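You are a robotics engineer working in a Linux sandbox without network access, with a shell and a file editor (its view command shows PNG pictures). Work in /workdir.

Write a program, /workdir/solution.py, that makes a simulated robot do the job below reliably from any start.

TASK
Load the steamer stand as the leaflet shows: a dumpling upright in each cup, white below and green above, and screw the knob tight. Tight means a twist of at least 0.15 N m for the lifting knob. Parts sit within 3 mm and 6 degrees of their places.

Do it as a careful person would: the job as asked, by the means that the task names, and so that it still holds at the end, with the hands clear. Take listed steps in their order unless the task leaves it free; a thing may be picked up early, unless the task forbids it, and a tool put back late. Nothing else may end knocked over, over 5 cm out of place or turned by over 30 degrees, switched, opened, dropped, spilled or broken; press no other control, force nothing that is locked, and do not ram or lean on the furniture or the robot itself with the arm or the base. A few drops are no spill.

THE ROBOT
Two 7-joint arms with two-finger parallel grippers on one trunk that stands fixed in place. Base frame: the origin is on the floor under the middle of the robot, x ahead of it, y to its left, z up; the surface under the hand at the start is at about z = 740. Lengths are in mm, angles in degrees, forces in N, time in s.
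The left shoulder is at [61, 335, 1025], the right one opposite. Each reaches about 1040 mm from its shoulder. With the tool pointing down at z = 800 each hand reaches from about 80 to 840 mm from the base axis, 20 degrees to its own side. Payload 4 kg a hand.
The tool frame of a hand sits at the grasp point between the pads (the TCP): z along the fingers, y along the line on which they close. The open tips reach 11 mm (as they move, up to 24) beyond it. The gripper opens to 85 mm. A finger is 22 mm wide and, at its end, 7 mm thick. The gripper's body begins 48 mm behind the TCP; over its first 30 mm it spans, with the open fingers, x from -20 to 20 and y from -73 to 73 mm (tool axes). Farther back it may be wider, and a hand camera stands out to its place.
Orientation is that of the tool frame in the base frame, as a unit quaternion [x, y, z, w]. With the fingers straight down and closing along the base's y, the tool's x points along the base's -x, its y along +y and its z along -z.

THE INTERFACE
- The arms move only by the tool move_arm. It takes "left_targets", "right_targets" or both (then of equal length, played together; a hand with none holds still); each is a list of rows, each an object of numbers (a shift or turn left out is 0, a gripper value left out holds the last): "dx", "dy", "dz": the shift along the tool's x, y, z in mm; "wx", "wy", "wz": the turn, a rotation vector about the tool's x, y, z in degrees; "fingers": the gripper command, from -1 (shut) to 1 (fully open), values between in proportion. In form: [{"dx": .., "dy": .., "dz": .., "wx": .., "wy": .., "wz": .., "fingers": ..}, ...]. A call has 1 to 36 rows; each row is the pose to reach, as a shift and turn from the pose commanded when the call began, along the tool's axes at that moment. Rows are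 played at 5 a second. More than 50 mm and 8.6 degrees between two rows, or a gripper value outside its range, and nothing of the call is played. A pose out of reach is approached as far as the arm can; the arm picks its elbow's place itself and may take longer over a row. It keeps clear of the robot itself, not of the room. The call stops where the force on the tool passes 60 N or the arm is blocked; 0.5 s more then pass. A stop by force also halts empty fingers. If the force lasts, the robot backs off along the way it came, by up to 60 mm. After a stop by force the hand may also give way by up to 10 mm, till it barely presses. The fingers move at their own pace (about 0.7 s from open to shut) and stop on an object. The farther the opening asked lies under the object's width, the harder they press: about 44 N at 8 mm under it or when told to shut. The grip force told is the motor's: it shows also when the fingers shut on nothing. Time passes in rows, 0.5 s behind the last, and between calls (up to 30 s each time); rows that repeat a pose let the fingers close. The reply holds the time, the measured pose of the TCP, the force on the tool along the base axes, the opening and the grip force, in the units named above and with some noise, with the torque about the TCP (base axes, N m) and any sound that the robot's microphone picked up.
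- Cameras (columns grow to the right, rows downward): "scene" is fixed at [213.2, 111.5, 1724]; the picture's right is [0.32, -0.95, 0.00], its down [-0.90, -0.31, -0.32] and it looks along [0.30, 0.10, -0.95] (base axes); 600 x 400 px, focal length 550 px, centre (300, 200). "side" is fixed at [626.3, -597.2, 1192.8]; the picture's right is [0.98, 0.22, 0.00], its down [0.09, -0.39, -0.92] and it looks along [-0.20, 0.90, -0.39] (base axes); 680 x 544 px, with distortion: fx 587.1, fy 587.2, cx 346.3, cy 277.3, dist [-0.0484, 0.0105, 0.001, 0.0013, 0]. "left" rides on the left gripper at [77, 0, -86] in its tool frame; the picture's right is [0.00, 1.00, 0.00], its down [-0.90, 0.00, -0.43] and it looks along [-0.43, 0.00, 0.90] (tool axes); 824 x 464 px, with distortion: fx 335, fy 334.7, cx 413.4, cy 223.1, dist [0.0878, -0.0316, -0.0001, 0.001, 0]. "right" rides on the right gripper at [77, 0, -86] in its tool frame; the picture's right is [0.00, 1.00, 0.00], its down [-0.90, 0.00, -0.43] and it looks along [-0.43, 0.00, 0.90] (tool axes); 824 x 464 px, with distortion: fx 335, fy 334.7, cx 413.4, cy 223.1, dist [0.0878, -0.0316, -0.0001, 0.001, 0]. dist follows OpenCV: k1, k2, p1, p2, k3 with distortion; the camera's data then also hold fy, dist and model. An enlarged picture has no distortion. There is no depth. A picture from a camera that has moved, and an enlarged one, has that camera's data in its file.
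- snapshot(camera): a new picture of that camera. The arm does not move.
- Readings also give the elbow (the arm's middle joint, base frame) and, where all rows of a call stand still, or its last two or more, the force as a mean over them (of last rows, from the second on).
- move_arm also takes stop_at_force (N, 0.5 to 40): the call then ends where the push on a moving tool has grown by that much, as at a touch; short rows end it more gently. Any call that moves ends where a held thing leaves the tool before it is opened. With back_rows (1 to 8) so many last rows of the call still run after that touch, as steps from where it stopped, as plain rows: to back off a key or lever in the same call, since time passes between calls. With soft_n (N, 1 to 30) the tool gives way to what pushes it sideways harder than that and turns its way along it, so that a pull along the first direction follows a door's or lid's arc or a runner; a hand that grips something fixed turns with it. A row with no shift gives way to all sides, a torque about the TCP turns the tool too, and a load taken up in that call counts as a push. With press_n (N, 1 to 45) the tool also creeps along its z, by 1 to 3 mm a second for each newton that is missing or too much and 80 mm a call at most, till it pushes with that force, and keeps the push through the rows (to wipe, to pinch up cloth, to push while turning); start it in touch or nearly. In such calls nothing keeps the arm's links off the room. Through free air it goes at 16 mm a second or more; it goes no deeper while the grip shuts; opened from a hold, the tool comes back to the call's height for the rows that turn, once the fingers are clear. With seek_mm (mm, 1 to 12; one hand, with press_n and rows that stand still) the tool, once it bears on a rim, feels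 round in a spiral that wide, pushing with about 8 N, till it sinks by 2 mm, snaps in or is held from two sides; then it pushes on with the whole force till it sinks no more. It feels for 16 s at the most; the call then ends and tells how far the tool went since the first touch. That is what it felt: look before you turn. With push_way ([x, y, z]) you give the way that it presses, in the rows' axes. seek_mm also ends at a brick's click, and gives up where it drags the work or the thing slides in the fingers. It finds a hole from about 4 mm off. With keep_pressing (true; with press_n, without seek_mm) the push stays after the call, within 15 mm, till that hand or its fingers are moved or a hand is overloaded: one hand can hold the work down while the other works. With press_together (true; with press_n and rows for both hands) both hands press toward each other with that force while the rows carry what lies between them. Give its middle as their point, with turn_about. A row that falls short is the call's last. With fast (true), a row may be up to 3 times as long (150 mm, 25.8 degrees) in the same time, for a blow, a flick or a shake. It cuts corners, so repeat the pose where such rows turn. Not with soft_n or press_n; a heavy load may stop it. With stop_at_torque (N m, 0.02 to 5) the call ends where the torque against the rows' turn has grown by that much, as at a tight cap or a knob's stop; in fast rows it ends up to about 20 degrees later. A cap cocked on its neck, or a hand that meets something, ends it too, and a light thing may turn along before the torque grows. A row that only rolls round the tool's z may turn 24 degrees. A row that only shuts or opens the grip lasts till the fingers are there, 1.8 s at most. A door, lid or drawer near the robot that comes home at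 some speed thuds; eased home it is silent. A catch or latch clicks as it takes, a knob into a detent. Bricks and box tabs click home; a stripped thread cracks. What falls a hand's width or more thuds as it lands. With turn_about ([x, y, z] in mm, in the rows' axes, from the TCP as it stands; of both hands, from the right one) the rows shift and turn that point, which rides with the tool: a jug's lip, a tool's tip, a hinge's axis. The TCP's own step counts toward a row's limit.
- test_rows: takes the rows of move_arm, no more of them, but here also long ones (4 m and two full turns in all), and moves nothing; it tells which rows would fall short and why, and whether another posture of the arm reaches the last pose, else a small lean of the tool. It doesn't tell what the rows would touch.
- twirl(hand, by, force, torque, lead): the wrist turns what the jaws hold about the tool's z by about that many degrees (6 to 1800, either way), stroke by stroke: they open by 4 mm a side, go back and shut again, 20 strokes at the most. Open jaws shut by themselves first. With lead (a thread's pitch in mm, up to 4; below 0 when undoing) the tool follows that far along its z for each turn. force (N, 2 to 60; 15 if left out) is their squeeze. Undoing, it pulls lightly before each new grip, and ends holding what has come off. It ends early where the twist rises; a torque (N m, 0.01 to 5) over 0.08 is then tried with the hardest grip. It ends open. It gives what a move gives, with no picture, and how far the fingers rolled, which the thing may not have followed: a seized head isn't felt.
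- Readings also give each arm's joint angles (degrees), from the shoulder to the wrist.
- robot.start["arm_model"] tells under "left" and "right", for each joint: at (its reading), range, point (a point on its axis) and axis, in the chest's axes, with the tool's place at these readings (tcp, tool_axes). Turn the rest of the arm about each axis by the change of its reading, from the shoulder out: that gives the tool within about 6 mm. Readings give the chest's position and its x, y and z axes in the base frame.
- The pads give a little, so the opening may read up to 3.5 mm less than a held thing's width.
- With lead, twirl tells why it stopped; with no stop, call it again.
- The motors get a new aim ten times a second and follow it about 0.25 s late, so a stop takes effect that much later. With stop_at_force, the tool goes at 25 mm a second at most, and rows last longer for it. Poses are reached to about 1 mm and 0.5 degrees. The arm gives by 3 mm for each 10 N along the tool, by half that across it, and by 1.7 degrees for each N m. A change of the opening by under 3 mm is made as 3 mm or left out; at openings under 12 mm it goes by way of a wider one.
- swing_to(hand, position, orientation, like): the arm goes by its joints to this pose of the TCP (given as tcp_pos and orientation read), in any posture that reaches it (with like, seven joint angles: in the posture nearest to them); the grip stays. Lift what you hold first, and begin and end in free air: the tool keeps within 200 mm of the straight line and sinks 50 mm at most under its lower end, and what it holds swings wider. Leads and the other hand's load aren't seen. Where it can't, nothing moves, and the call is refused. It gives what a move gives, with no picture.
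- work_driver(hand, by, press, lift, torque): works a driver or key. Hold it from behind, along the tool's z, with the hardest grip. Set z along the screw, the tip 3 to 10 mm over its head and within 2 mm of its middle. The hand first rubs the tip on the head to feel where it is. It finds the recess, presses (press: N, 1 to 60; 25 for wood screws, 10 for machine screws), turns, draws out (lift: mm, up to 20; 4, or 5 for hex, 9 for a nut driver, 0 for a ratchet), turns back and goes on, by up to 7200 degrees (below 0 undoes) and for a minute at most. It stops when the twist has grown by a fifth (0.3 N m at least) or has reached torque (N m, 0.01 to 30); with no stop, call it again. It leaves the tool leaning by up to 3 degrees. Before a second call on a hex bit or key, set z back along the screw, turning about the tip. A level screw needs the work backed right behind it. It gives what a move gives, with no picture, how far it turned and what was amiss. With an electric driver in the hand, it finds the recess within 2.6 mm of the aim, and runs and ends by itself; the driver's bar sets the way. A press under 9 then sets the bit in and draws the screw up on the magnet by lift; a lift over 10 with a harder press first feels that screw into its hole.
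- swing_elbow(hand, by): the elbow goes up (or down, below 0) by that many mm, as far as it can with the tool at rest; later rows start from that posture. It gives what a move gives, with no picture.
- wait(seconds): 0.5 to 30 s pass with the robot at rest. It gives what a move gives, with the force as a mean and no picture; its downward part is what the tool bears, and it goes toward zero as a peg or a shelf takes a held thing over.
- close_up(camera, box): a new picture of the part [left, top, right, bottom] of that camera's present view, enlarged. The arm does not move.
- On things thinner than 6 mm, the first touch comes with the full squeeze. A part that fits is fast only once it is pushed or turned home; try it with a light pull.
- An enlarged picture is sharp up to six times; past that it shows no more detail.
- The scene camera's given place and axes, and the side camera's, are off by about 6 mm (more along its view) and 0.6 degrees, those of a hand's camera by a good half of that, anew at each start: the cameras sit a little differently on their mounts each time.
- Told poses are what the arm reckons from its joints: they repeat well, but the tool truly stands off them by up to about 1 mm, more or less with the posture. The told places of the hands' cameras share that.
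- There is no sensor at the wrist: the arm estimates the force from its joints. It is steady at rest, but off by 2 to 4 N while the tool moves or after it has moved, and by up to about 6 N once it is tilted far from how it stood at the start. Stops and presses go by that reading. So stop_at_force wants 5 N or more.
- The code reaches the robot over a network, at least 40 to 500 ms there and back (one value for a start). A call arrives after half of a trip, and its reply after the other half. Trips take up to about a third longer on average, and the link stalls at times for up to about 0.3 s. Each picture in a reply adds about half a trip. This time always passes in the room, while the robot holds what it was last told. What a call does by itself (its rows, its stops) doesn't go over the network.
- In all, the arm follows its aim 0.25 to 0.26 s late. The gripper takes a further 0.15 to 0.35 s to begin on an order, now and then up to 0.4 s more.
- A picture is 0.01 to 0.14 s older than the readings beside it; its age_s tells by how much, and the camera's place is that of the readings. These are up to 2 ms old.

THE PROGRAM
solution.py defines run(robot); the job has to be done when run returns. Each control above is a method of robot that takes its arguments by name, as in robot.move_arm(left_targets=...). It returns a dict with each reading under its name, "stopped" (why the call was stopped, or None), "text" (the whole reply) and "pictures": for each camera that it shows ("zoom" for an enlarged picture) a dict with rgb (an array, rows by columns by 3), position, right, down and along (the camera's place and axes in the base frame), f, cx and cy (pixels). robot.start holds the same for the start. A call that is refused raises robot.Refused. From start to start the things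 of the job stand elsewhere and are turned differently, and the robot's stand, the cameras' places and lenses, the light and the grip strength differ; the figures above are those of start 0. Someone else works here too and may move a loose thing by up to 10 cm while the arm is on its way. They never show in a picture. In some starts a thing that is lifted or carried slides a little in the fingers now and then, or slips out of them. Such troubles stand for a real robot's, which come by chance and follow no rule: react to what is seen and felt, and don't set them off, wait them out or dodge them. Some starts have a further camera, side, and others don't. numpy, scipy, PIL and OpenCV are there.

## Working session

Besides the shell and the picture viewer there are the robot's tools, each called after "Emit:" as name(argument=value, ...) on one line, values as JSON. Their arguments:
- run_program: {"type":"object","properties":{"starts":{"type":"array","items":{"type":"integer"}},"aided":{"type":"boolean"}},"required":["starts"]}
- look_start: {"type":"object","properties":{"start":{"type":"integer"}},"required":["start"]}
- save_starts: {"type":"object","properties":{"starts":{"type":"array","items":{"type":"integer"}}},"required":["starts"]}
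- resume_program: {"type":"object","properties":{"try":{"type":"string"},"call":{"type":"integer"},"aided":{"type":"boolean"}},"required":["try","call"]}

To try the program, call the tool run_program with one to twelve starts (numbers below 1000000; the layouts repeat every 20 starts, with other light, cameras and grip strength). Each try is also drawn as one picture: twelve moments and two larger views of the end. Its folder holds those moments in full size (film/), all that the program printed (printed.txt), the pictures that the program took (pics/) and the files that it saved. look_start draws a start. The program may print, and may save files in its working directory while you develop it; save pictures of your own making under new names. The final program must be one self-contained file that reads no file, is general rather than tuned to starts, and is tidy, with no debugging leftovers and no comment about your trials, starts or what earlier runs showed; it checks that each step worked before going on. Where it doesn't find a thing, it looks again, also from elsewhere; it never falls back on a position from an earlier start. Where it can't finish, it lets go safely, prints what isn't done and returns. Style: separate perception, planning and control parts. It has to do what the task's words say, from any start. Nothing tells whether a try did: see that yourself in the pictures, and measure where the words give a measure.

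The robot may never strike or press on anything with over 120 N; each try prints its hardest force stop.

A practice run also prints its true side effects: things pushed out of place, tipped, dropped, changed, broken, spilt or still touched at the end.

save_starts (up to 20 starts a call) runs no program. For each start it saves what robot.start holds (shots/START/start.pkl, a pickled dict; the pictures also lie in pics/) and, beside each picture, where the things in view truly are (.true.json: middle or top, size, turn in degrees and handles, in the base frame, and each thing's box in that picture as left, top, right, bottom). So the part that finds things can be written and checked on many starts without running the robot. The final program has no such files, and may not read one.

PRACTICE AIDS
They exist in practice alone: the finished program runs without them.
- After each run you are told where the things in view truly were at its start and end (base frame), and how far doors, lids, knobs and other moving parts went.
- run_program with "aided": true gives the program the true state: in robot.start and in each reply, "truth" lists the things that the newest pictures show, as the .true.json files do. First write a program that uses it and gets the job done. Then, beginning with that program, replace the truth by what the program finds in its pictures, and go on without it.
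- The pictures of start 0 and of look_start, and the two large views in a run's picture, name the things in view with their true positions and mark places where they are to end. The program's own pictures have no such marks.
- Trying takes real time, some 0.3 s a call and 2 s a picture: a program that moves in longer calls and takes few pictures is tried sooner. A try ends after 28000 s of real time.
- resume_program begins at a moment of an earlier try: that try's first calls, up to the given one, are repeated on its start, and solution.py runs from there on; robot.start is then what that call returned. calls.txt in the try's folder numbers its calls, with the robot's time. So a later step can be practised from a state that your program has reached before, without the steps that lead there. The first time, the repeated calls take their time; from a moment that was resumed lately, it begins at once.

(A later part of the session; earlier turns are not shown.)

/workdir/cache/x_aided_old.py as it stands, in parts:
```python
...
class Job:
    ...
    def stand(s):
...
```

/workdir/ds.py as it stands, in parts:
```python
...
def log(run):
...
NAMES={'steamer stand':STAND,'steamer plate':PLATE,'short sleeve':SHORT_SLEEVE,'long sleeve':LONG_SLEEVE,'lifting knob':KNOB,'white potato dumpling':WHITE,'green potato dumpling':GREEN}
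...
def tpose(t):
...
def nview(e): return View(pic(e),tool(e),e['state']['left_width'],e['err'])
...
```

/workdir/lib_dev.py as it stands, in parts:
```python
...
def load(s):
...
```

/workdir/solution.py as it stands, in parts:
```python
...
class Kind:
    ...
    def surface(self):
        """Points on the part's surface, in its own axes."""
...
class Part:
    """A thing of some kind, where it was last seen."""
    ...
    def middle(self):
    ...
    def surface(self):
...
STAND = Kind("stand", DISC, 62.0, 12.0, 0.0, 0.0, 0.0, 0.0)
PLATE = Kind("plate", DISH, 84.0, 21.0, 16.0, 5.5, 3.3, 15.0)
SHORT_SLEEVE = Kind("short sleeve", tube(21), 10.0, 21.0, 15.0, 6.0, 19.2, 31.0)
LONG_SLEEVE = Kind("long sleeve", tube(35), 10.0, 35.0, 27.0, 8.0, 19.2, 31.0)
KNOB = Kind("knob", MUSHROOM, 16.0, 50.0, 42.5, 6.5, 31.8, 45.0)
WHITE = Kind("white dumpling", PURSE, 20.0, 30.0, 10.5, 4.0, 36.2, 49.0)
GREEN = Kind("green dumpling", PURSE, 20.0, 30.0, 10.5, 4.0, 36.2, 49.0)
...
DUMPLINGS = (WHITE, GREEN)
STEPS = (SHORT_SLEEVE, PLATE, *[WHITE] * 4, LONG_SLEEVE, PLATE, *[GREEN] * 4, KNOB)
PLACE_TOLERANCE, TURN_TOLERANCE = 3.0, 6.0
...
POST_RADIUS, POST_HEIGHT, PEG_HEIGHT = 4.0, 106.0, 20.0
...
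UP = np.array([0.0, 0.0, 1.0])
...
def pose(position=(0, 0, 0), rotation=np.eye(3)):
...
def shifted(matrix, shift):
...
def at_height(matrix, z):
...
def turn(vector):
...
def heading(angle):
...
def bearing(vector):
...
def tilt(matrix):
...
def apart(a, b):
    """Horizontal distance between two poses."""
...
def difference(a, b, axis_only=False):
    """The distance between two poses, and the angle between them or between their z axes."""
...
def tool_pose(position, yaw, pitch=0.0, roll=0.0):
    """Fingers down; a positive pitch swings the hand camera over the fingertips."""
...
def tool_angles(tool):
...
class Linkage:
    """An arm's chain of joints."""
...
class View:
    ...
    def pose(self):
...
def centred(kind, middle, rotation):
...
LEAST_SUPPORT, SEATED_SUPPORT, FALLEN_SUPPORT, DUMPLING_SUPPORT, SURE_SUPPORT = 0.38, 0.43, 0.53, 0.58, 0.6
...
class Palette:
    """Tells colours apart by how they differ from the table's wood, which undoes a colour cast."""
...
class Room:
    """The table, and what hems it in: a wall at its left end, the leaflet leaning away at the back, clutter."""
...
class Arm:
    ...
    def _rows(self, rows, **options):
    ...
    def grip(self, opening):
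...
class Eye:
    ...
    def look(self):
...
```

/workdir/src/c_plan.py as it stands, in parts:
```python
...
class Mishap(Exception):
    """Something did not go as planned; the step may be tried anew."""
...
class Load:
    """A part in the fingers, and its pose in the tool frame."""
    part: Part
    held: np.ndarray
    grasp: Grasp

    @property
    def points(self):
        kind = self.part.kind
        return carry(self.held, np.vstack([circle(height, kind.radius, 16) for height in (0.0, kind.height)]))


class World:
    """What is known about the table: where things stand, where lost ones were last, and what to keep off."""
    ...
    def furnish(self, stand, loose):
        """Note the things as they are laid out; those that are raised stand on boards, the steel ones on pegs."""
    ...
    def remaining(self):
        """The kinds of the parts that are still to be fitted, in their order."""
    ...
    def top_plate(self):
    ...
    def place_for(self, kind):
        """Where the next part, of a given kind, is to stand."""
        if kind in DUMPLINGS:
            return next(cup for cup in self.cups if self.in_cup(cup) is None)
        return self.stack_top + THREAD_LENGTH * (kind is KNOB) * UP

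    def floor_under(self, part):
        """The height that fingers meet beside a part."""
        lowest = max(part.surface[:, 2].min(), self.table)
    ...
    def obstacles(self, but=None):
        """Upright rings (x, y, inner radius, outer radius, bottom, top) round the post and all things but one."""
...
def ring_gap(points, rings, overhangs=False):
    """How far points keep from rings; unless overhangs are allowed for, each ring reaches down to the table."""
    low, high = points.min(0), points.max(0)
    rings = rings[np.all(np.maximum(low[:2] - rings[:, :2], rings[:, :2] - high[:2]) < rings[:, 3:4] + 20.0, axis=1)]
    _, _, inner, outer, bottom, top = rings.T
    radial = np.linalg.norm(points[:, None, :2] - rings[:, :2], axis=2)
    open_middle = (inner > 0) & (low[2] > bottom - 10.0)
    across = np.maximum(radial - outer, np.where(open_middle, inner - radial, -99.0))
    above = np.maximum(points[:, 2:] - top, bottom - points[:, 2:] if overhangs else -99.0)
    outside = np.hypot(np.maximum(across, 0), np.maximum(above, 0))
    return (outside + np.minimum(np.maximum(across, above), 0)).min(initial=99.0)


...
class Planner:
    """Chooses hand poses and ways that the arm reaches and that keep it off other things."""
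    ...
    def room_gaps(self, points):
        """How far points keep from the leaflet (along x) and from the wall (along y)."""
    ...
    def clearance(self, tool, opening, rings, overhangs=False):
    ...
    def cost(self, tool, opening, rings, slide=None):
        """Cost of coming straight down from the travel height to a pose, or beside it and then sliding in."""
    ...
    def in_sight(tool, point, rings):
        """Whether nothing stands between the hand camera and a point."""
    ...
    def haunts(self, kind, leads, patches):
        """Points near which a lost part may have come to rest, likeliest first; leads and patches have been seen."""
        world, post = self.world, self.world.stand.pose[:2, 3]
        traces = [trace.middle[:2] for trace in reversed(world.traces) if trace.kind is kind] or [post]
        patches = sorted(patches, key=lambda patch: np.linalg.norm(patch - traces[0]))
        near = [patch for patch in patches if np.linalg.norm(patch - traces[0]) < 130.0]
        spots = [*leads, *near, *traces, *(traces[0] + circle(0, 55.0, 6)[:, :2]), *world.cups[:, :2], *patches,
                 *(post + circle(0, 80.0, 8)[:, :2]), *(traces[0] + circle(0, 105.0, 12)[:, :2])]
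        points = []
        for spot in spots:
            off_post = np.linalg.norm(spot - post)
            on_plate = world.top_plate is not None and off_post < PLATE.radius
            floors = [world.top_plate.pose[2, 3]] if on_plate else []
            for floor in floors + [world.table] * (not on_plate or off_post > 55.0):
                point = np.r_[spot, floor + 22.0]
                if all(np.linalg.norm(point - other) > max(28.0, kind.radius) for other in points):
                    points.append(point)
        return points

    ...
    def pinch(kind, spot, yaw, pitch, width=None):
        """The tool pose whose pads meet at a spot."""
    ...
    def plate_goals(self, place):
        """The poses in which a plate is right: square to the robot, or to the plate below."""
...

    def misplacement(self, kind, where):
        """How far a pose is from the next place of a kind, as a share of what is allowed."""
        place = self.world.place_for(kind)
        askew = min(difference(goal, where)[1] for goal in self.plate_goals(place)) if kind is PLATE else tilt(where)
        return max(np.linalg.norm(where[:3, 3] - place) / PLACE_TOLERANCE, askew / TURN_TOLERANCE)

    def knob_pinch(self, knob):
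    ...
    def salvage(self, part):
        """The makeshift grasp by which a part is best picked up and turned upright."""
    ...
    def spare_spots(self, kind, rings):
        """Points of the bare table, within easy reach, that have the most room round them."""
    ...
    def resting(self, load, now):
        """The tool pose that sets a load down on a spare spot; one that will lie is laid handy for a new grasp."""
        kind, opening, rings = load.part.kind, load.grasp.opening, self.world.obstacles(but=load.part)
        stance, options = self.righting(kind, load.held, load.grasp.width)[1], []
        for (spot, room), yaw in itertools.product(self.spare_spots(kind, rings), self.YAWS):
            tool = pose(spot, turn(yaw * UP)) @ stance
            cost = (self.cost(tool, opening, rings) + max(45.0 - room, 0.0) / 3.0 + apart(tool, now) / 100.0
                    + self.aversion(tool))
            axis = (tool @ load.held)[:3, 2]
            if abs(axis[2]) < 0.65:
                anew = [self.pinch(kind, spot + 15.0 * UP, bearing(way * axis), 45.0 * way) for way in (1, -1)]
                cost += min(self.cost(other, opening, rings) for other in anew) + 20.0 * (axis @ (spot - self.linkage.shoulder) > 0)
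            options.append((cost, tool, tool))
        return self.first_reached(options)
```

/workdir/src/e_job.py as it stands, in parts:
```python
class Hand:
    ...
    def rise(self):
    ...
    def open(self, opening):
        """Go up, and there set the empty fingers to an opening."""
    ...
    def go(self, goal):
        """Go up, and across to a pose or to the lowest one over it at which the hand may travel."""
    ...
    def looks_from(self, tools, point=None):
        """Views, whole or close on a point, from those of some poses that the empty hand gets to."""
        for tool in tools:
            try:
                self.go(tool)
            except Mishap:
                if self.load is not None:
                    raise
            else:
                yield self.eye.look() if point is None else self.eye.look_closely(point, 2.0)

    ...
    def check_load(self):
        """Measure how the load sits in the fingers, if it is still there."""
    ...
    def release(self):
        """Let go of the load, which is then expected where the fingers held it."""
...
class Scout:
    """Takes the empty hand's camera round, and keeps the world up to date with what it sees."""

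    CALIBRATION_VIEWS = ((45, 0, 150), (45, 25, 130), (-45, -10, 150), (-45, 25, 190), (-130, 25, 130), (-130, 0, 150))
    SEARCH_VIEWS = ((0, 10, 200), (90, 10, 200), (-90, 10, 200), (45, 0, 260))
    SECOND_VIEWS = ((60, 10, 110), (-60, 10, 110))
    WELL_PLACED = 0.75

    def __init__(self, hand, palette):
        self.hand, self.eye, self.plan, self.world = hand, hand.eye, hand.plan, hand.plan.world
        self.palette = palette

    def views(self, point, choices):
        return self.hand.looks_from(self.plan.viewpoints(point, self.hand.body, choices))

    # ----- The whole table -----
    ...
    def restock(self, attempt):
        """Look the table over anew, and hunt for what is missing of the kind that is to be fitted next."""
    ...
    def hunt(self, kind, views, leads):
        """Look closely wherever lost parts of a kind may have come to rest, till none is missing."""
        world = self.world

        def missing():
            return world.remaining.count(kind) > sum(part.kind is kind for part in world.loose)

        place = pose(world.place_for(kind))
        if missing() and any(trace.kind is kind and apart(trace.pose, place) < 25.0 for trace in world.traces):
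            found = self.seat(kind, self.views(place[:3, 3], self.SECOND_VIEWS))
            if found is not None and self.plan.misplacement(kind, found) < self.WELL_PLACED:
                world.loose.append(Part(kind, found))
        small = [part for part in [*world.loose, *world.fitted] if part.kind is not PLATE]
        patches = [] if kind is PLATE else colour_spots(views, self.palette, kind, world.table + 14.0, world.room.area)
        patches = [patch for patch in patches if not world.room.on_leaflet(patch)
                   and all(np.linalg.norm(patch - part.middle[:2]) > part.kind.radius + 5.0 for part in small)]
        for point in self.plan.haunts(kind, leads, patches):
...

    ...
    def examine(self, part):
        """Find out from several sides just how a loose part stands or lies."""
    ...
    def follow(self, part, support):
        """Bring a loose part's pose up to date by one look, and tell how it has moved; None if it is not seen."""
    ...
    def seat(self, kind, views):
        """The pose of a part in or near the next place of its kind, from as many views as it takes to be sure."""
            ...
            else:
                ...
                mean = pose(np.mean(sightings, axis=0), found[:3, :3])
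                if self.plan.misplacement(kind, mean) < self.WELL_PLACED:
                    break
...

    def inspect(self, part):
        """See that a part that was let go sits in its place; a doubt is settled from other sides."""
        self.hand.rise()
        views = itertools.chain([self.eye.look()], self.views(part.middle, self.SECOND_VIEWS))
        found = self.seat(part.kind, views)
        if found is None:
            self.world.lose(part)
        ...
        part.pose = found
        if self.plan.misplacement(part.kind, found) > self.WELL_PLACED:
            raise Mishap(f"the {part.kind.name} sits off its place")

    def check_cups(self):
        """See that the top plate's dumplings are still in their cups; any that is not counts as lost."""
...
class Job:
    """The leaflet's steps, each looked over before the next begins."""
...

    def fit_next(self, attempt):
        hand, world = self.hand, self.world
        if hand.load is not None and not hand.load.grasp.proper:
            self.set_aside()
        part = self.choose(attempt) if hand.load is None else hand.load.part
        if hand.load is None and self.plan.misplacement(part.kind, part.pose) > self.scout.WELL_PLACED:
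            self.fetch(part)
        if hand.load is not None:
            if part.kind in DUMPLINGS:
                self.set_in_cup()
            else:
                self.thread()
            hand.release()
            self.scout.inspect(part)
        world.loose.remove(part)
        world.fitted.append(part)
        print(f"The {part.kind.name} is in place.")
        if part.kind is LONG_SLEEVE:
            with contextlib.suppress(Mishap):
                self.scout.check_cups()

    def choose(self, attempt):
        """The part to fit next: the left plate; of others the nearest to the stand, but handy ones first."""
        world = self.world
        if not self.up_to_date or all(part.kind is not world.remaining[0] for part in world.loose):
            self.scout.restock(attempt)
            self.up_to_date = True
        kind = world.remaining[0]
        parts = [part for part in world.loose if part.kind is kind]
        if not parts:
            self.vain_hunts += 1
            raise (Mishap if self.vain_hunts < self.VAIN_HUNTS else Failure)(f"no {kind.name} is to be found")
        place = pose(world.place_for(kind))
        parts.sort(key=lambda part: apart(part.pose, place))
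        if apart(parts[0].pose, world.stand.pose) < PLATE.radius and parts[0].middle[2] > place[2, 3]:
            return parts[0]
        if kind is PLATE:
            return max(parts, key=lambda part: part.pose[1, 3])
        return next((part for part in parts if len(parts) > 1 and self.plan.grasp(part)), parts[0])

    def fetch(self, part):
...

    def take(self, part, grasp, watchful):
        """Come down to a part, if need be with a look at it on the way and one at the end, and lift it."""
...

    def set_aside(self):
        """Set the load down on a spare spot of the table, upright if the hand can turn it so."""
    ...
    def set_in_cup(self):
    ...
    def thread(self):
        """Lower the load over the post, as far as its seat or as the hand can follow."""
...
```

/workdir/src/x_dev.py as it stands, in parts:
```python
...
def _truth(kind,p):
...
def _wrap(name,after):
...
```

```bash
cd /workdir; python - <<'E'
def sub(f,a,b,n=1):
    s=open(f).read(); assert s.count(a)>=1,(f,a); open(f,'w').write(s.replace(a,b,n))
C='src/c_plan.py'; J='src/e_job.py'
sub(C,'(low[2] > bottom - 10.0)','(low[2] > bottom - 2.0)')
sub(C,'''    def misplacement(self, kind, where):
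        """How far a pose is from the next place of a kind, as a share of what is allowed."""
        place = self.world.place_for(kind)
        askew = min(difference(goal, where)[1] for goal in self.plate_goals(place)) if kind is PLATE else tilt(where)
        return max(np.linalg.norm(where[:3, 3] - place) / PLACE_TOLERANCE, askew / TURN_TOLERANCE)
''','''    def in_place(self, kind, where):
        """Whether a pose, as measured, is well within the next place of a kind; the post centres what is on it."""
        place = self.world.place_for(kind)
        askew = min(difference(goal, where)[1] for goal in self.plate_goals(place)) if kind is PLATE else tilt(where)
        allowed = 0.75 * PLACE_TOLERANCE if kind in DUMPLINGS else POST_RADIUS
        return np.linalg.norm(where[:3, 3] - place) < allowed and askew < 0.75 * TURN_TOLERANCE
''')
sub(C,'''    grasp: Grasp

''','''    grasp: Grasp
    setbacks: int = 0

''')
sub(J,'''        """Views, whole or close on a point, from those of some poses that the empty hand gets to."""
        for tool in tools:
            try:
                self.go(tool)
            except Mishap:
                if self.load is not None:
                    raise''','''        """Views, whole or close on a point, from some poses; an empty hand skips those that it does not get to."""
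        loaded = self.load is not None
        for tool in tools:
            try:
                self.go(tool)
            except Mishap:
                if loaded:
                    raise''')
sub(J,'''    WELL_PLACED = 0.75
''','')
sub(J,'self.plan.misplacement(kind, found) < self.WELL_PLACED','self.plan.in_place(kind, found)')
sub(J,'self.plan.misplacement(kind, mean) < self.WELL_PLACED','self.plan.in_place(kind, mean)')
sub(J,'self.plan.misplacement(part.kind, found) > self.WELL_PLACED','not self.plan.in_place(part.kind, found)')
sub(J,'''                world.loose.append(Part(kind, found))

    # ----- One loose''','''                world.loose.append(Part(kind, found))
        if not missing():
            world.traces = [trace for trace in world.traces if trace.kind is not kind]

    # ----- One loose''')
sub(J,'''        """See that a part that was let go sits in its place; a doubt is settled from other sides."""
        self.hand.rise()
        views = itertools.chain([self.eye.look()], self.views(part.middle, self.SECOND_VIEWS))
        found = self.seat(part.kind, views)
''','''        """See that a part sits in its place; a doubt is settled from other sides."""
        self.hand.rise()
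        here = [self.eye.look()] if apart(self.hand.arm.pose, part.pose) < PLATE.radius + 20.0 else []
        found = self.seat(part.kind, itertools.chain(here, self.views(part.middle, self.SECOND_VIEWS)))
''')
s=open(J).read()
a=s.index('    def fit_next(self, attempt):'); b=s.index('    def take(self, part, grasp, watchful):')
s=s[:a]+'''    def fit_next(self, attempt):
        hand, world = self.hand, self.world
        if hand.load is not None:
            hand.load.setbacks += 1
            if hand.load.setbacks > 2 or not hand.load.grasp.proper or not self.up_to_date:
                self.set_aside()
        part = self.choose(attempt) if hand.load is None else hand.load.part
        if hand.load is None:
            self.fetch(part)
        if hand.load is not None:
            if part.kind in DUMPLINGS:
                self.set_in_cup()
            else:
                self.thread()
            hand.release()
            part.pose = at_height(part.pose, world.place_for(part.kind)[2])
        self.scout.inspect(part)
        world.loose.remove(part)
        world.fitted.append(part)
        print(f"The {part.kind.name} is in place.")
        if part.kind is LONG_SLEEVE:
            with contextlib.suppress(Mishap):
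                self.scout.check_cups()

    def choose(self, attempt):
        """The part to fit next: one that is on the stand already, the left plate, or the nearest that is handy."""
        world = self.world
        if not self.up_to_date or all(part.kind is not world.remaining[0] for part in world.loose):
            self.scout.restock(attempt)
            self.up_to_date = True
        kind, post = world.remaining[0], world.stand.pose
        parts = sorted((part for part in world.loose if part.kind is kind), key=lambda part: apart(part.pose, post))
        if not parts:
            self.vain_hunts += 1
            raise (Mishap if self.vain_hunts < self.VAIN_HUNTS else Failure)(f"no {kind.name} is to be found")
        place = pose(world.place_for(kind))
        on_stand = [part for part in parts if apart(part.pose, post) < PLATE.radius and part.middle[2] > place[2, 3]]
        if on_stand:
            return min(on_stand, key=lambda part: apart(part.pose, place))
        if kind is PLATE:
            return max(parts, key=lambda part: part.pose[1, 3])
        return next((part for part in parts if len(parts) > 1 and self.plan.grasp(part)), parts[0])

    def fetch(self, part):
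        """Take a part, unless it is in its place; one that lies or is hemmed in is first stood on a spare spot."""
        for _ in range(6):
            if self.plan.in_place(part.kind, part.pose):
                return
            grasp, motion = self.plan.grasp(part), None
            if grasp is not None:
                self.hand.open(grasp.opening)
                self.hand.go(grasp.tool)
                motion = self.scout.follow(part, SURE_SUPPORT)
            if motion is None:
                self.scout.examine(part)
                if not self.plan.in_place(part.kind, part.pose):
                    self.take(part, self.plan.grasp(part) or self.plan.salvage(part), watchful=False)
            elif difference(grasp.tool, motion @ grasp.tool)[0] < 5.0:
                self.take(part, replace(grasp, tool=motion @ grasp.tool), watchful=True)
            if self.hand.load is not None:
                if self.hand.load.grasp.proper:
                    return
                self.set_aside()
        raise Mishap(f"the {part.kind.name} does not come to stand")

'''+s[b:]
open(J,'w').write(s)
E
cat >> src/x_dev.py <<'E'
_wrap('search_fallen',lambda r,V,kind,c,S: print(f"     #{SPY.n} fallen {kind.name} at {np.round(c)} {len(V)}v s={r.support:.2f} -> {np.round(Part(kind,r.pose).middle)} {_truth(kind,r.pose)}"))
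def _mwrap(cls,name,after):
    f=getattr(cls,name)
    def g(*a,**k):
        r=f(*a,**k); after(r,*a,**k); return r
    setattr(cls,name,g)
def _g(s,part,g): return f"ang {np.round(tool_angles(g.tool))} w {g.width:.1f} gap {s.clearance(g.tool,g.opening,s.world.obstacles(part),True):.1f} slide {g.slide is not None}"
_mwrap(Planner,'salvage',lambda r,s,part: print(f"     salvage {part.kind.name} tilt {tilt(part.pose):.0f} {_g(s,part,r)}"))
_mwrap(Planner,'resting',lambda r,s,load,now: print(f"     resting {np.round(r[:3,3])} ang {np.round(tool_angles(r))} tilt {tilt(r@load.held):.0f}"))
_take=Job.take
def _take2(s,part,grasp,watchful):
    print(f"     take {part.kind.name} {_g(s.plan,part,grasp)} watch {watchful}"); return _take(s,part,grasp,watchful)
Job.take=_take2
E
cat > src/y_inject.py <<'E'
_fetch=Job.fetch; _inj={}
CHANCE={SHORT_SLEEVE:.7,LONG_SLEEVE:.9,KNOB:.9,PLATE:.2,WHITE:.3,GREEN:.3}
def _fetch2(s,part):
    _fetch(s,part); w=s.world; n=len(w.fitted)
    rng=np.random.default_rng(int(abs(w.table*1e4))%100000+n)
    if s.hand.load is None or n in _inj: return
    _inj[n]=1
    if rng.random()>CHANCE[part.kind]: return
    how=rng.choice(['top','moving','moving','tilt','tilt','over']) if part.kind is not PLATE else rng.choice(['top','moving'])
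    T=s.arm.pose; width=s.arm.width; to=(w.stand.pose[:3,3]-T[:3,3])*[1,1,0]
    if how=='over': s.hand.go(shifted(T,to+rng.uniform(25,60)*heading(rng.uniform(0,360))))
    if how=='tilt':
        try: s.hand.go(tool_pose(T[:3,3]+to*rng.uniform(0,.3),bearing(T[:3,3]-s.arm.linkage.shoulder),-0) if 0 else tool_pose(T[:3,3]+to*rng.uniform(0,.3),bearing(T[:3,3]-s.arm.linkage.shoulder)+180,40))
        except Mishap as m:
            if s.hand.load is None: raise
    if how=='moving':
        d=to*rng.uniform(.1,.5); c=np.linalg.inv(T)@shifted(T,d); n=max(int(np.linalg.norm(d)/15),4); rows=[dict(dx=c[0,3]*i/n,dy=c[1,3]*i/n,dz=c[2,3]*i/n) for i in range(1,n+1)]
        for r in rows[-4:]: r['fingers']=2*part.kind.opening/85-1
        s.arm._rows(rows)
    s.arm.grip(part.kind.opening); s.arm.robot.wait(seconds=1.0); s.arm.grip(width if part.kind in DUMPLINGS else 0)
    print('DROP',part.kind.name,how,np.round(s.arm.pose[:3,3]))
    s.hand.check_load()
Job.fetch=_fetch2
E
cat > build.sh <<'E'
#!/bin/bash
cd /workdir/src
case "$1" in final) X="";; inject) X="x_dev.py y_inject.py";; *) X="x_dev.py";; esac
cat a_*.py b*.py c_*.py d_*.py e_*.py $X > ../solution.py
cd .. && python -c "import solution" && wc -l solution.py
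E
./build.sh inject
cat > t37.py <<'E'
# offline planner test
import time, pickle, numpy as np, sys
from ds import *
exec(open('/workdir/src/c_plan.py').read())
def setup(run,stage):
    L=log(run); V=[nview(e) for e in L[:5]]; pal=Palette(V[0]); room=Room(V,pal); w=World(room)
    T={(t['name'],tuple(t['centre'])):t for e in L[:5] for t in e['truth'] if t['name'] in NAMES}
    parts=[Part(NAMES[t['name']],tpose(t)) for t in T.values()]
    st=[p for p in parts if p.kind is STAND][0]; w.furnish(st,[p for p in parts if p is not st])
    for k in STEPS[:stage]:
        p=max([p for p in w.loose if p.kind is k],key=lambda p:p.pose[1,3]); p.pose=pose(w.place_for(k)); w.loose.remove(p); w.fitted.append(p)
    s=pickle.load(open('/workdir/shots/0/start.pkl','rb'))
    return w,Planner(w,Linkage(s,'left'))
if __name__=='__main__':
  rng=np.random.default_rng(0)
  for run in ('027_start12','027_start13','027_start14'):
    for stage in (0,2,6,8,12):
        w,pl=setup(run,stage); k=STEPS[stage]; p=[p for p in w.loose if p.kind is k][0]; home=p.middle.copy()
        t0=time.time(); g=pl.grasp(p); print(run,k.name,'proper',np.round(tool_angles(g.tool)),round(pl.clearance(g.tool,g.opening,w.obstacles(p)),1),pl.in_sight(g.tool,p.middle,w.obstacles(p)),round(time.time()-t0,2),'spots',[(int(s[0]),int(s[1]),int(r)) for s,r in pl.spare_spots(k,w.obstacles(p))][:4])
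        for i in range(3):
            while True:
                tl={WHITE:130,GREEN:130,KNOB:79}.get(k,90); p.pose=centred(k,home+rng.uniform(20,60)*heading(rng.uniform(0,360)),turn(rng.uniform(0,360)*UP)@turn((0,tl,0)))
                p.pose=shifted(p.pose,(w.table-p.surface[:,2].min())*UP)
                if ring_gap(p.surface,w.obstacles(p),True)>0 and pl.room_gaps(p.surface).min()>0: break
            t0=time.time()
            try:
                g=pl.salvage(p); t1=time.time(); ld=Load(p,np.linalg.inv(g.tool)@p.pose,g); r=pl.resting(ld,g.tool)
                print('    ',np.round(p.middle),'take',np.round(tool_angles(g.tool)[:2]),'w',round(g.width),'gap',round(pl.clearance(g.tool,g.opening,w.obstacles(p),True),1),g.slide is not None,'put',np.round(r[:3,3]),np.round(tool_angles(r)[:2]),'tilt',round(tilt(r@ld.held)),'gap',round(pl.clearance(r,g.opening,w.obstacles(p))),'t',round(t1-t0,1),round(time.time()-t1,1))
            except Mishap as m: print('    ',np.round(p.middle),m)
E
python t37.py
```

```text
2207 solution.py
027_start12 short sleeve proper [165.   0.   0.] 11.7 True 0.03 spots [(352, 54, 45), (478, 36, 41), (658, 432, 28), (352, 288, 25)]
     [417. 282. 750.] take [-165.  -37.] w 20 gap 0.8 False put [339.  47. 763.] [-150.   52.] tilt 1 gap 16 t 0.3 0.2
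     [431. 218. 750.] take [149.  15.] w 20 gap -0.2 False put [355.  57. 768.] [45. 14.] tilt 91 gap 33 t 0.2 0.5
     [446. 184. 750.] take [-179.  -30.] w 20 gap 5.8 False put [339.  47. 766.] [-150.   56.] tilt 4 gap 16 t 0.2 0.2
027_start12 white dumpling proper [120. -10.   0.] 12.8 True 0.12 spots [(352, 378, 92), (424, 396, 83), (352, 54, 35), (352, 306, 34)]
     [631. 468. 755.] take [-97.  42.] w 36 gap 12.9 False put [368. 382. 771.] [-165.  -44.] tilt 44 gap 14 t 0.4 0.1
     [596. 437. 755.] take [ 45. -15.] w 35 gap 8.8 False put [337.  42. 770.] [-135.   56.] tilt 65 gap 9 t 0.4 0.5
     [550. 472. 755.] take [130. -37.] w 32 gap 16.3 False put [337.  42. 770.] [-150.   56.] tilt 65 gap 14 t 0.4 0.5
027_start12 long sleeve proper [180.   0.   0.] 9.8 True 0.23 spots [(352, 378, 102), (424, 396, 93), (352, 54, 45), (352, 306, 44)]
     [413. 157. 750.] take [143.  15.] w 35 gap -2.2 False put [352.  54. 766.] [120.   0.] tilt 90 gap 16 t 0.4 0.5
     [392. 209. 750.] take [179.   0.] w 20 gap 13.5 False put [352. 306. 766.] [75.  0.] tilt 90 gap 52 t 0.2 0.4
     [389. 210. 750.] take [ 49. -42.] w 20 gap 4.8 False put [352. 292. 770.] [-90.  48.] tilt 180 gap 25 t 0.2 0.2
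027_start12 green dumpling proper [120.   0.   0.] 14.1 True 0.04 spots [(352, -180, 173), (352, -108, 166), (406, -54, 109), (424, -162, 99)]
     [526.  39. 755.] take [-68.   0.] w 36 gap 14.9 False put [369. -98. 770.] [30. 56.] tilt 74 gap 20 t 0.4 0.4
     [604.  22. 755.] take [-159.    0.] w 33 gap 3.2 False put [ 436. -146.  771.] [60. 56.] tilt 85 gap 16 t 0.4 0.4
     [543.  32. 755.] take [116.   0.] w 36 gap 13.5 False put [369.  -5. 773.] [165. -44.] tilt 86 gap 44 t 0.5 0.4
027_start12 knob proper [30.  0.  0.] 16.0 True 0.03 spots [(352, -180, 177), (352, -108, 170), (406, -54, 113), (424, -162, 103)]
     [404. 158. 754.] take [141.   0.] w 32 gap 5.6 False put [446.  14. 772.] [135.  10.] tilt 89 gap 18 t 0.2 0.3
     [448. 100. 754.] take [ 21. -37.] w 32 gap 4.7 True put [453.   7. 771.] [135. -26.] tilt 90 gap 99 t 0.2 0.3
     [447. 148. 754.] take [162.  15.] w 32 gap -2.0 False put [442.  18. 771.] [135.  26.] tilt 90 gap 18 t 0.2 0.4
027_start13 short sleeve proper [45. 10.  0.] 11.6 True 0.07 spots [(388, 270, 39), (622, 432, 39), (370, 72, 34), (388, -162, 26)]
     [278. 260. 750.] take [-161.  -42.] w 20 gap 6.4 False put [316. 256. 764.] [-90.  48.] tilt 0 gap 13 t 0.2 0.3
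     [284. 243. 750.] take [-147.  -37.] w 20 gap 9.0 False put [366.  58. 763.] [-105.   52.] tilt 1 gap 6 t 0.2 0.2
     [259. 250. 750.] take [-118.  -37.] w 20 gap 8.7 False put [366.  58. 763.] [-105.   52.] tilt 179 gap 6 t 0.2 0.3
027_start13 white dumpling proper [90.  0.  0.] 19.0 True 0.03 spots [(334, 360, 86), (334, 432, 44), (352, 288, 42), (640, 432, 29)]
     [510. 429. 755.] take [86.  0.] w 33 gap 14.1 False put [396.  22. 773.] [ 45. -44.] tilt 95 gap 10 t 0.5 0.5
     [467. 421. 755.] take [124. -37.] w 35 gap 1.5 False put [345. 417. 768.] [-60.  56.] tilt 46 gap 29 t 0.4 0.3
     [520. 428. 755.] take [180.   0.] w 36 gap 11.7 False put [397.  21. 773.] [ 60. -44.] tilt 86 gap 6 t 0.4 0.5
027_start13 long sleeve proper [135.   0.   0.] 14.0 True 0.15 spots [(334, 360, 96), (334, 432, 54), (352, 288, 52), (640, 432, 39)]
     [249. 126. 750.] take [178.   0.] w 20 gap 8.3 False put [336. 367. 766.] [75.  0.] tilt 90 gap 78 t 0.2 0.5
     [220. 165. 750.] take [ 93. -37.] w 20 gap 7.2 False put [341. 419. 763.] [-60.  52.] tilt 1 gap 40 t 0.2 0.3
     [237. 144. 750.] take [103. -15.] w 20 gap 8.4 False put [335. 428. 767.] [105. -14.] tilt 89 gap 51 t 0.2 0.5
027_start13 green dumpling proper [120.   0.   0.] 16.5 True 0.03 spots [(334, -54, 86), (334, 360, 86), (262, -54, 83), (370, 18, 50)]
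     [513.  15. 755.] take [125.   0.] w 36 gap 4.7 False put [315. -60. 770.] [-165.   56.] tilt 75 gap 29 t 0.4 0.6
     [435.  26. 755.] take [-96.   0.] w 36 gap 15.5 False put [317. -64. 770.] [-150.   56.] tilt 74 gap 14 t 0.4 0.5
     [448.  34. 755.] take [140. -30.] w 36 gap 13.7 False put [354.   8. 768.] [-150.   56.] tilt 46 gap 65 t 0.9 0.2
027_start13 knob proper [150.   0.   0.] 16.3 True 0.02 spots [(334, -54, 90), (334, 360, 90), (262, -54, 87), (370, 18, 54)]
     [278.  72. 754.] take [ 41. -37.] w 32 gap 19.7 False put [331. -43. 795.] [105.  42.] tilt 0 gap 46 t 0.1 0.2
     [276.  72. 754.] take [ 96. -42.] w 53 gap 23.8 False put [324. -63. 765.] [-135.   48.] tilt 90 gap 15 t 0.1 0.5
     [230.  89. 754.] take [154. -37.] w 32 gap 5.2 False put [331. -43. 795.] [105.  42.] tilt 0 gap 46 t 0.1 0.2
027_start14 short sleeve proper [60. 20.  0.] 11.5 True 0.11 spots [(262, -72, 63), (388, -72, 59), (640, 540, 39), (370, 360, 33)]
     [276. 315. 750.] take [-156.  -42.] w 20 gap -2.8 False put [378. -62. 764.] [135.  48.] tilt 0 gap 15 t 0.2 0.2
     [233. 348. 750.] take [168. -30.] w 20 gap 7.2 False put [247. -72. 762.] [180.  56.] tilt 4 gap 48 t 0.2 0.2
     [262. 376. 750.] take [-93. -30.] w 20 gap 7.0 False put [247. -72. 762.] [180.  56.] tilt 4 gap 48 t 0.2 0.2
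027_start14 white dumpling proper [120. -10.   0.] 13.2 True 0.1 spots [(334, 468, 86), (262, 504, 65), (262, -72, 53), (388, -72, 49)]
     [463. 535. 755.] take [94.  0.] w 31 gap 10.8 False put [281. -70. 770.] [15. 56.] tilt 101 gap 10 t 0.3 0.4
     [441. 532. 755.] take [104.   0.] w 36 gap 10.6 False put [277. -81. 773.] [150. -44.] tilt 86 gap 32 t 0.3 0.3
     [521. 532. 755.] take [-164.    0.] w 36 gap 5.8 False put [248. -86. 770.] [-135.   56.] tilt 74 gap 99 t 0.4 0.3
027_start14 long sleeve proper [-165.  -10.    0.] 10.0 True 0.2 spots [(334, 468, 96), (262, 504, 75), (262, -72, 63), (388, -72, 59)]
     [220. 303. 750.] take [119. -42.] w 20 gap 4.1 False put [341. 456. 777.] [-60.  48.] tilt 0 gap 14 t 0.2 0.2
     [253. 291. 750.] take [-152.  -42.] w 20 gap -2.4 False put [344. 458. 764.] [-45.  48.] tilt 0 gap 14 t 0.2 0.2
     [259. 322. 750.] take [-107.  -42.] w 20 gap 9.5 False put [344. 458. 770.] [-45.  48.] tilt 180 gap 18 t 0.2 0.2
027_start14 green dumpling proper [135.   0.   0.] 12.5 True 0.03 spots [(262, -72, 173), (262, 0, 153), (316, 54, 105), (334, -72, 104)]
     [516. 198. 755.] take [131.   0.] w 36 gap 8.6 False put [279.  10. 770.] [30. 56.] tilt 74 gap 19 t 0.8 0.4
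     [460. 172. 755.] take [125. -15.] w 35 gap 15.1 False put [279. 110. 773.] [180. -44.] tilt 104 gap 22 t 0.8 0.5
     [515. 151. 755.] take [ 69. -37.] w 35 gap 4.4 False put [323. 111. 768.] [-135.   56.] tilt 46 gap 99 t 0.5 0.2
027_start14 knob proper [-105.   10.    0.] 13.2 True 0.06 spots [(262, -72, 177), (262, 0, 157), (316, 54, 109), (334, -72, 108)]
     [264. 250. 754.] take [41. 15.] w 53 gap -1.6 False put [271.  -8. 766.] [135. -44.] tilt 84 gap 99 t 0.1 0.3
     [213. 214. 754.] take [124. -37.] w 32 gap 18.4 False put [252. 105. 771.] [-165.  -26.] tilt 90 gap 19 t 0.1 0.4
     [289. 167. 754.] take [ 60. -37.] w 32 gap 72.4 False put [324. 120. 795.] [-150.   42.] tilt 0 gap 53 t 0.2 0.2
```

```bash
cd /workdir; python - <<'E'
def sub(f,a,b,n=1):
    s=open(f).read(); assert s.count(a)>=1,(f,a); open(f,'w').write(s.replace(a,b,n))
C='src/c_plan.py'
sub(C,'''        if kind in DUMPLINGS:
            costs = 0.25 * lean + 25.0 * (lean > 48.0)
        else:
            costs = np.minimum(3.0 * lean, 35.0 + 0.5 * np.abs(lean - 90.0))
        costs += drop ** 2 + np.abs(self.RESTING_PITCHES) / 50.0
''','''        rights_itself, lies_at = (48.0, 128.0) if kind in DUMPLINGS else (8.0, 85.0)
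        costs = np.where(lean < rights_itself, 18.0 * lean / rights_itself, 40.0 + 0.3 * np.abs(lean - lies_at))
        costs += drop ** 2 + np.abs(self.RESTING_PITCHES) / 50.0
''')
sub(C,'''            if abs(axis[2]) < 0.65:
                anew = [self.pinch(kind, spot + 15.0 * UP, bearing(way * axis), 45.0 * way) for way in (1, -1)]
                cost += min(self.cost(other, opening, rings) for other in anew) + 20.0 * (axis @ (spot - self.linkage.shoulder) > 0)
''','''            if -0.9 < axis[2] < 0.6:
                anew = [self.pinch(kind, spot + 15.0 * UP, bearing(way * axis), 45.0 * way) for way in (1, -1)]
                cost += min(self.cost(other, opening, rings) for other in anew)
                cost += 20.0 * (axis[:2] @ (spot - self.linkage.shoulder)[:2] > 0)
''')
E
./build.sh inject; cat > rep2.sh <<'E'
#!/bin/bash
# recovery report
for d in /workdir/runs/$1*; do echo "== $(basename $d)"; grep -E "Trouble|Stopped|END|Traceback|Error|File|DROP|fallen|salvage|resting|watch False|in place|crack" $d/printed.txt | sed 's/ dumpling//; s/^ *//; s/The \(.*\) is in place./+\1/; s/\. / /g; s/  */ /g' | cut -c1-${2:-150} | awk '/^\+/{printf "%s ",$0; n=1; next} {if(n)print ""; n=0; print}'; done
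E
chmod +x rep2.sh
```

```text
2206 solution.py
```

Emit:
run_program(starts=[21,32], aided=true)

```text
start 21: the program ran to its end; ended at 364 s after 170 calls; force stops 0; side effects: none; picture: runs/028_start21/film.png
truly, at the start (base frame, mm): steamer stand middle [502.0, 265.0, 793.0], turned -92.0 degrees; short sleeve middle [352.0, 309.0, 758.0], turned -83.0 degrees; steamer plate middle [443.0, 500.0, 751.0], turned -87.0 degrees; white potato dumpling middle [584.0, 539.0, 763.0], turned -90.0 degrees; white potato dumpling middle [584.0, 483.0, 763.0], turned -53.0 degrees; white potato dumpling middle [584.0, 427.0, 763.0], turned -16.0 degrees; white potato dumpling middle [584.0, 371.0, 763.0], turned 21.0 degrees; long sleeve middle [359.0, 252.0, 765.0], turned -83.0 degrees; steamer plate middle [422.0, 54.0, 751.0], turned -86.0 degrees; green potato dumpling middle [584.0, 159.0, 763.0], turned -90.0 degrees; green potato dumpling middle [584.0, 103.0, 763.0], turned -53.0 degrees; green potato dumpling middle [584.0, 47.0, 763.0], turned -16.0 degrees; green potato dumpling middle [584.0, -9.0, 763.0], turned 21.0 degrees; lifting knob middle [366.0, 194.0, 773.0], turned -83.0 degrees; white dumpling board middle [584.0, 455.0, 744.0], turned -90.0 degrees; three well tin middle [410.0, -165.0, 764.0], turned -90.0 degrees
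truly, at the end (base frame, mm): steamer stand middle [502.0, 265.0, 793.0], turned -92.0 degrees; short sleeve middle [503.0, 265.0, 762.0], turned -123.0 degrees; steamer plate middle [503.0, 265.0, 783.0], turned -90.0 degrees; white potato dumpling middle [584.0, 539.0, 763.0], turned -90.0 degrees; white potato dumpling middle [584.0, 483.0, 763.0], turned -53.0 degrees; white potato dumpling middle [584.0, 428.0, 763.0], turned -10.0 degrees; white potato dumpling middle [537.0, 299.0, 790.0], turned 5.0 degrees; long sleeve middle [359.0, 251.0, 765.0], turned -83.0 degrees; steamer plate middle [422.0, 54.0, 751.0], turned -86.0 degrees; green potato dumpling middle [584.0, 159.0, 763.0], turned -90.0 degrees; green potato dumpling middle [584.0, 103.0, 763.0], turned -53.0 degrees; green potato dumpling middle [584.0, 47.0, 763.0], turned -16.0 degrees; green potato dumpling middle [584.0, -9.0, 763.0], turned 21.0 degrees; lifting knob middle [366.0, 194.0, 773.0], turned -83.0 degrees; peg board middle [359.0, 251.0, 750.0], turned -83.0 degrees; white dumpling board middle [584.0, 455.0, 744.0], turned -90.0 degrees
                                                                                                                                                                                                                                                                                                                                                                                                                                                                                                                                                                                                                                                                                                                                                                                                                                                                                                                                                                                                                                                                                                                                                                                                                                                                                                   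                                                                                                                                                                                                                                                                                                                                                                                                                                                                                                                                                                                                                                                                                                                                                                                                                                                                                                                                                                                                                                                                                                                                                                                                                                                                                               .

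start 32: the program ran to its end; ended at 212 s after 109 calls; force stops 0; side effects: none; picture: runs/028_start32/film.png
truly, at the start (base frame, mm): steamer stand middle [535.0, 165.0, 793.0], turned -90.0 degrees; short sleeve middle [423.0, 237.0, 758.0], turned -88.0 degrees; steamer plate middle [405.0, 395.0, 751.0], turned -90.0 degrees; white potato dumpling middle [578.0, 457.0, 763.0], turned -92.0 degrees; white potato dumpling middle [576.0, 401.0, 763.0], turned -55.0 degrees; white potato dumpling middle [573.0, 345.0, 763.0], turned -18.0 degrees; white potato dumpling middle [571.0, 289.0, 763.0], turned 19.0 degrees; long sleeve middle [425.0, 179.0, 765.0], turned -88.0 degrees; steamer plate middle [415.0, -86.0, 751.0], turned -92.0 degrees; green potato dumpling middle [574.0, 47.0, 763.0], turned -87.0 degrees; green potato dumpling middle [577.0, -9.0, 763.0], turned -50.0 degrees; green potato dumpling middle [580.0, -65.0, 763.0], turned -13.0 degrees; green potato dumpling middle [583.0, -121.0, 763.0], turned 24.0 degrees; lifting knob middle [427.0, 121.0, 773.0], turned -88.0 degrees; white dumpling board middle [575.0, 373.0, 744.0], turned -92.0 degrees; peg board middle [425.0, 179.0, 750.0], turned -88.0 degrees
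truly, at the end (base frame, mm): steamer stand middle [535.0, 165.0, 793.0], turned -90.0 degrees; short sleeve middle [535.0, 165.0, 762.0], turned -82.0 degrees; steamer plate middle [536.0, 165.0, 783.0], turned -90.0 degrees; white potato dumpling middle [578.0, 457.0, 763.0], turned -92.0 degrees; white potato dumpling middle [576.0, 401.0, 763.0], turned -55.0 degrees; white potato dumpling middle [573.0, 345.0, 763.0], turned -18.0 degrees; white potato dumpling middle [568.0, 280.0, 763.0], turned 13.0 degrees; long sleeve middle [425.0, 179.0, 765.0], turned -88.0 degrees; steamer plate middle [415.0, -86.0, 751.0], turned -92.0 degrees; green potato dumpling middle [574.0, 47.0, 763.0], turned -87.0 degrees; green potato dumpling middle [577.0, -9.0, 763.0], turned -50.0 degrees; green potato dumpling middle [580.0, -65.0, 763.0], turned -13.0 degrees; green potato dumpling middle [583.0, -121.0, 763.0], turned 24.0 degrees; lifting knob middle [427.0, 121.0, 773.0], turned -88.0 degrees; three well tin middle [410.0, -265.0, 764.0], turned -90.0 degrees; ribbed tin middle [410.0, -440.0, 764.0], turned -90.0 degrees
                                                                                                                                                                                                                                                                                                                                                                                                                                                                                                                                                                                                                                                                                                                                                                                                                                                                                                                                                                                                                                                                                                                                                                                                                                                                                                    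                                                                                                                                                                                                                                                                                                                                                                                                                                                                                                                                                                                                                                                                                                                                                                                                                                                                                                                                                                                                                                                                                                                                                                                                                                                                                              .
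```

```bash
cd /workdir; ./rep2.sh 028
```

```text
== 028_start21
DROP short sleeve tilt [352 308 903.]
Trouble: the short sleeve slipped out of the fingers.
#60 fallen short sleeve at [352 308 762.] 3v s=0.67 -> [353 308 759.] err [ 0.6 -0.5 0.8] tilt 0.3/0
+short sleeve +plate +white 
DROP white top [584 426 899.]
Trouble: the white slipped out of the fingers.
Traceback (most recent call last):
File "solution.py", line 2167, in run
File "solution.py", line 2110, in run
File "solution.py", line 1894, in run
File "solution.py", line 1906, in insist
File "solution.py", line 1939, in fit_next
File "solution.py", line 1961, in choose
File "solution.py", line 1700, in restock
File "solution.py", line 1718, in hunt
File "solution.py", line 1194, in haunts
TypeError: can't multiply sequence by non-int of type 'numpy.bool'
END 170 362.9 tight False rolled 0 elbow 404.1 0 wall 609.0 cpu 35
== 028_start32
+short sleeve +plate 
DROP white moving [563 261 899.]
Trouble: the white slipped out of the fingers.
Traceback (most recent call last):
File "solution.py", line 2167, in run
File "solution.py", line 2110, in run
File "solution.py", line 1894, in run
File "solution.py", line 1906, in insist
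File "solution.py", line 1939, in fit_next
File "solution.py", line 1961, in choose
File "solution.py", line 1700, in restock
File "solution.py", line 1718, in hunt
File "solution.py", line 1194, in haunts
TypeError: can't multiply sequence by non-int of type 'numpy.bool'
END 109 211.8 tight False rolled 0 elbow 365.8 0 wall 510.0 cpu 21
```

```bash
cd /workdir; python - <<'E'
def sub(f,a,b,n=1):
    s=open(f).read(); assert s.count(a)>=1,(f,a); open(f,'w').write(s.replace(a,b,n))
C='src/c_plan.py'
sub(C,'''            on_plate = world.top_plate is not None and off_post < PLATE.radius
            floors = [world.top_plate.pose[2, 3]] if on_plate else []
            for floor in floors + [world.table] * (not on_plate or off_post > 55.0):
''','''            floors = [world.top_plate.pose[2, 3]] if world.top_plate and off_post < PLATE.radius else []
            if not floors or off_post > 55.0:
                floors.append(world.table)
            for floor in floors:
''')
E
./build.sh inject
```

```text
2207 solution.py
```

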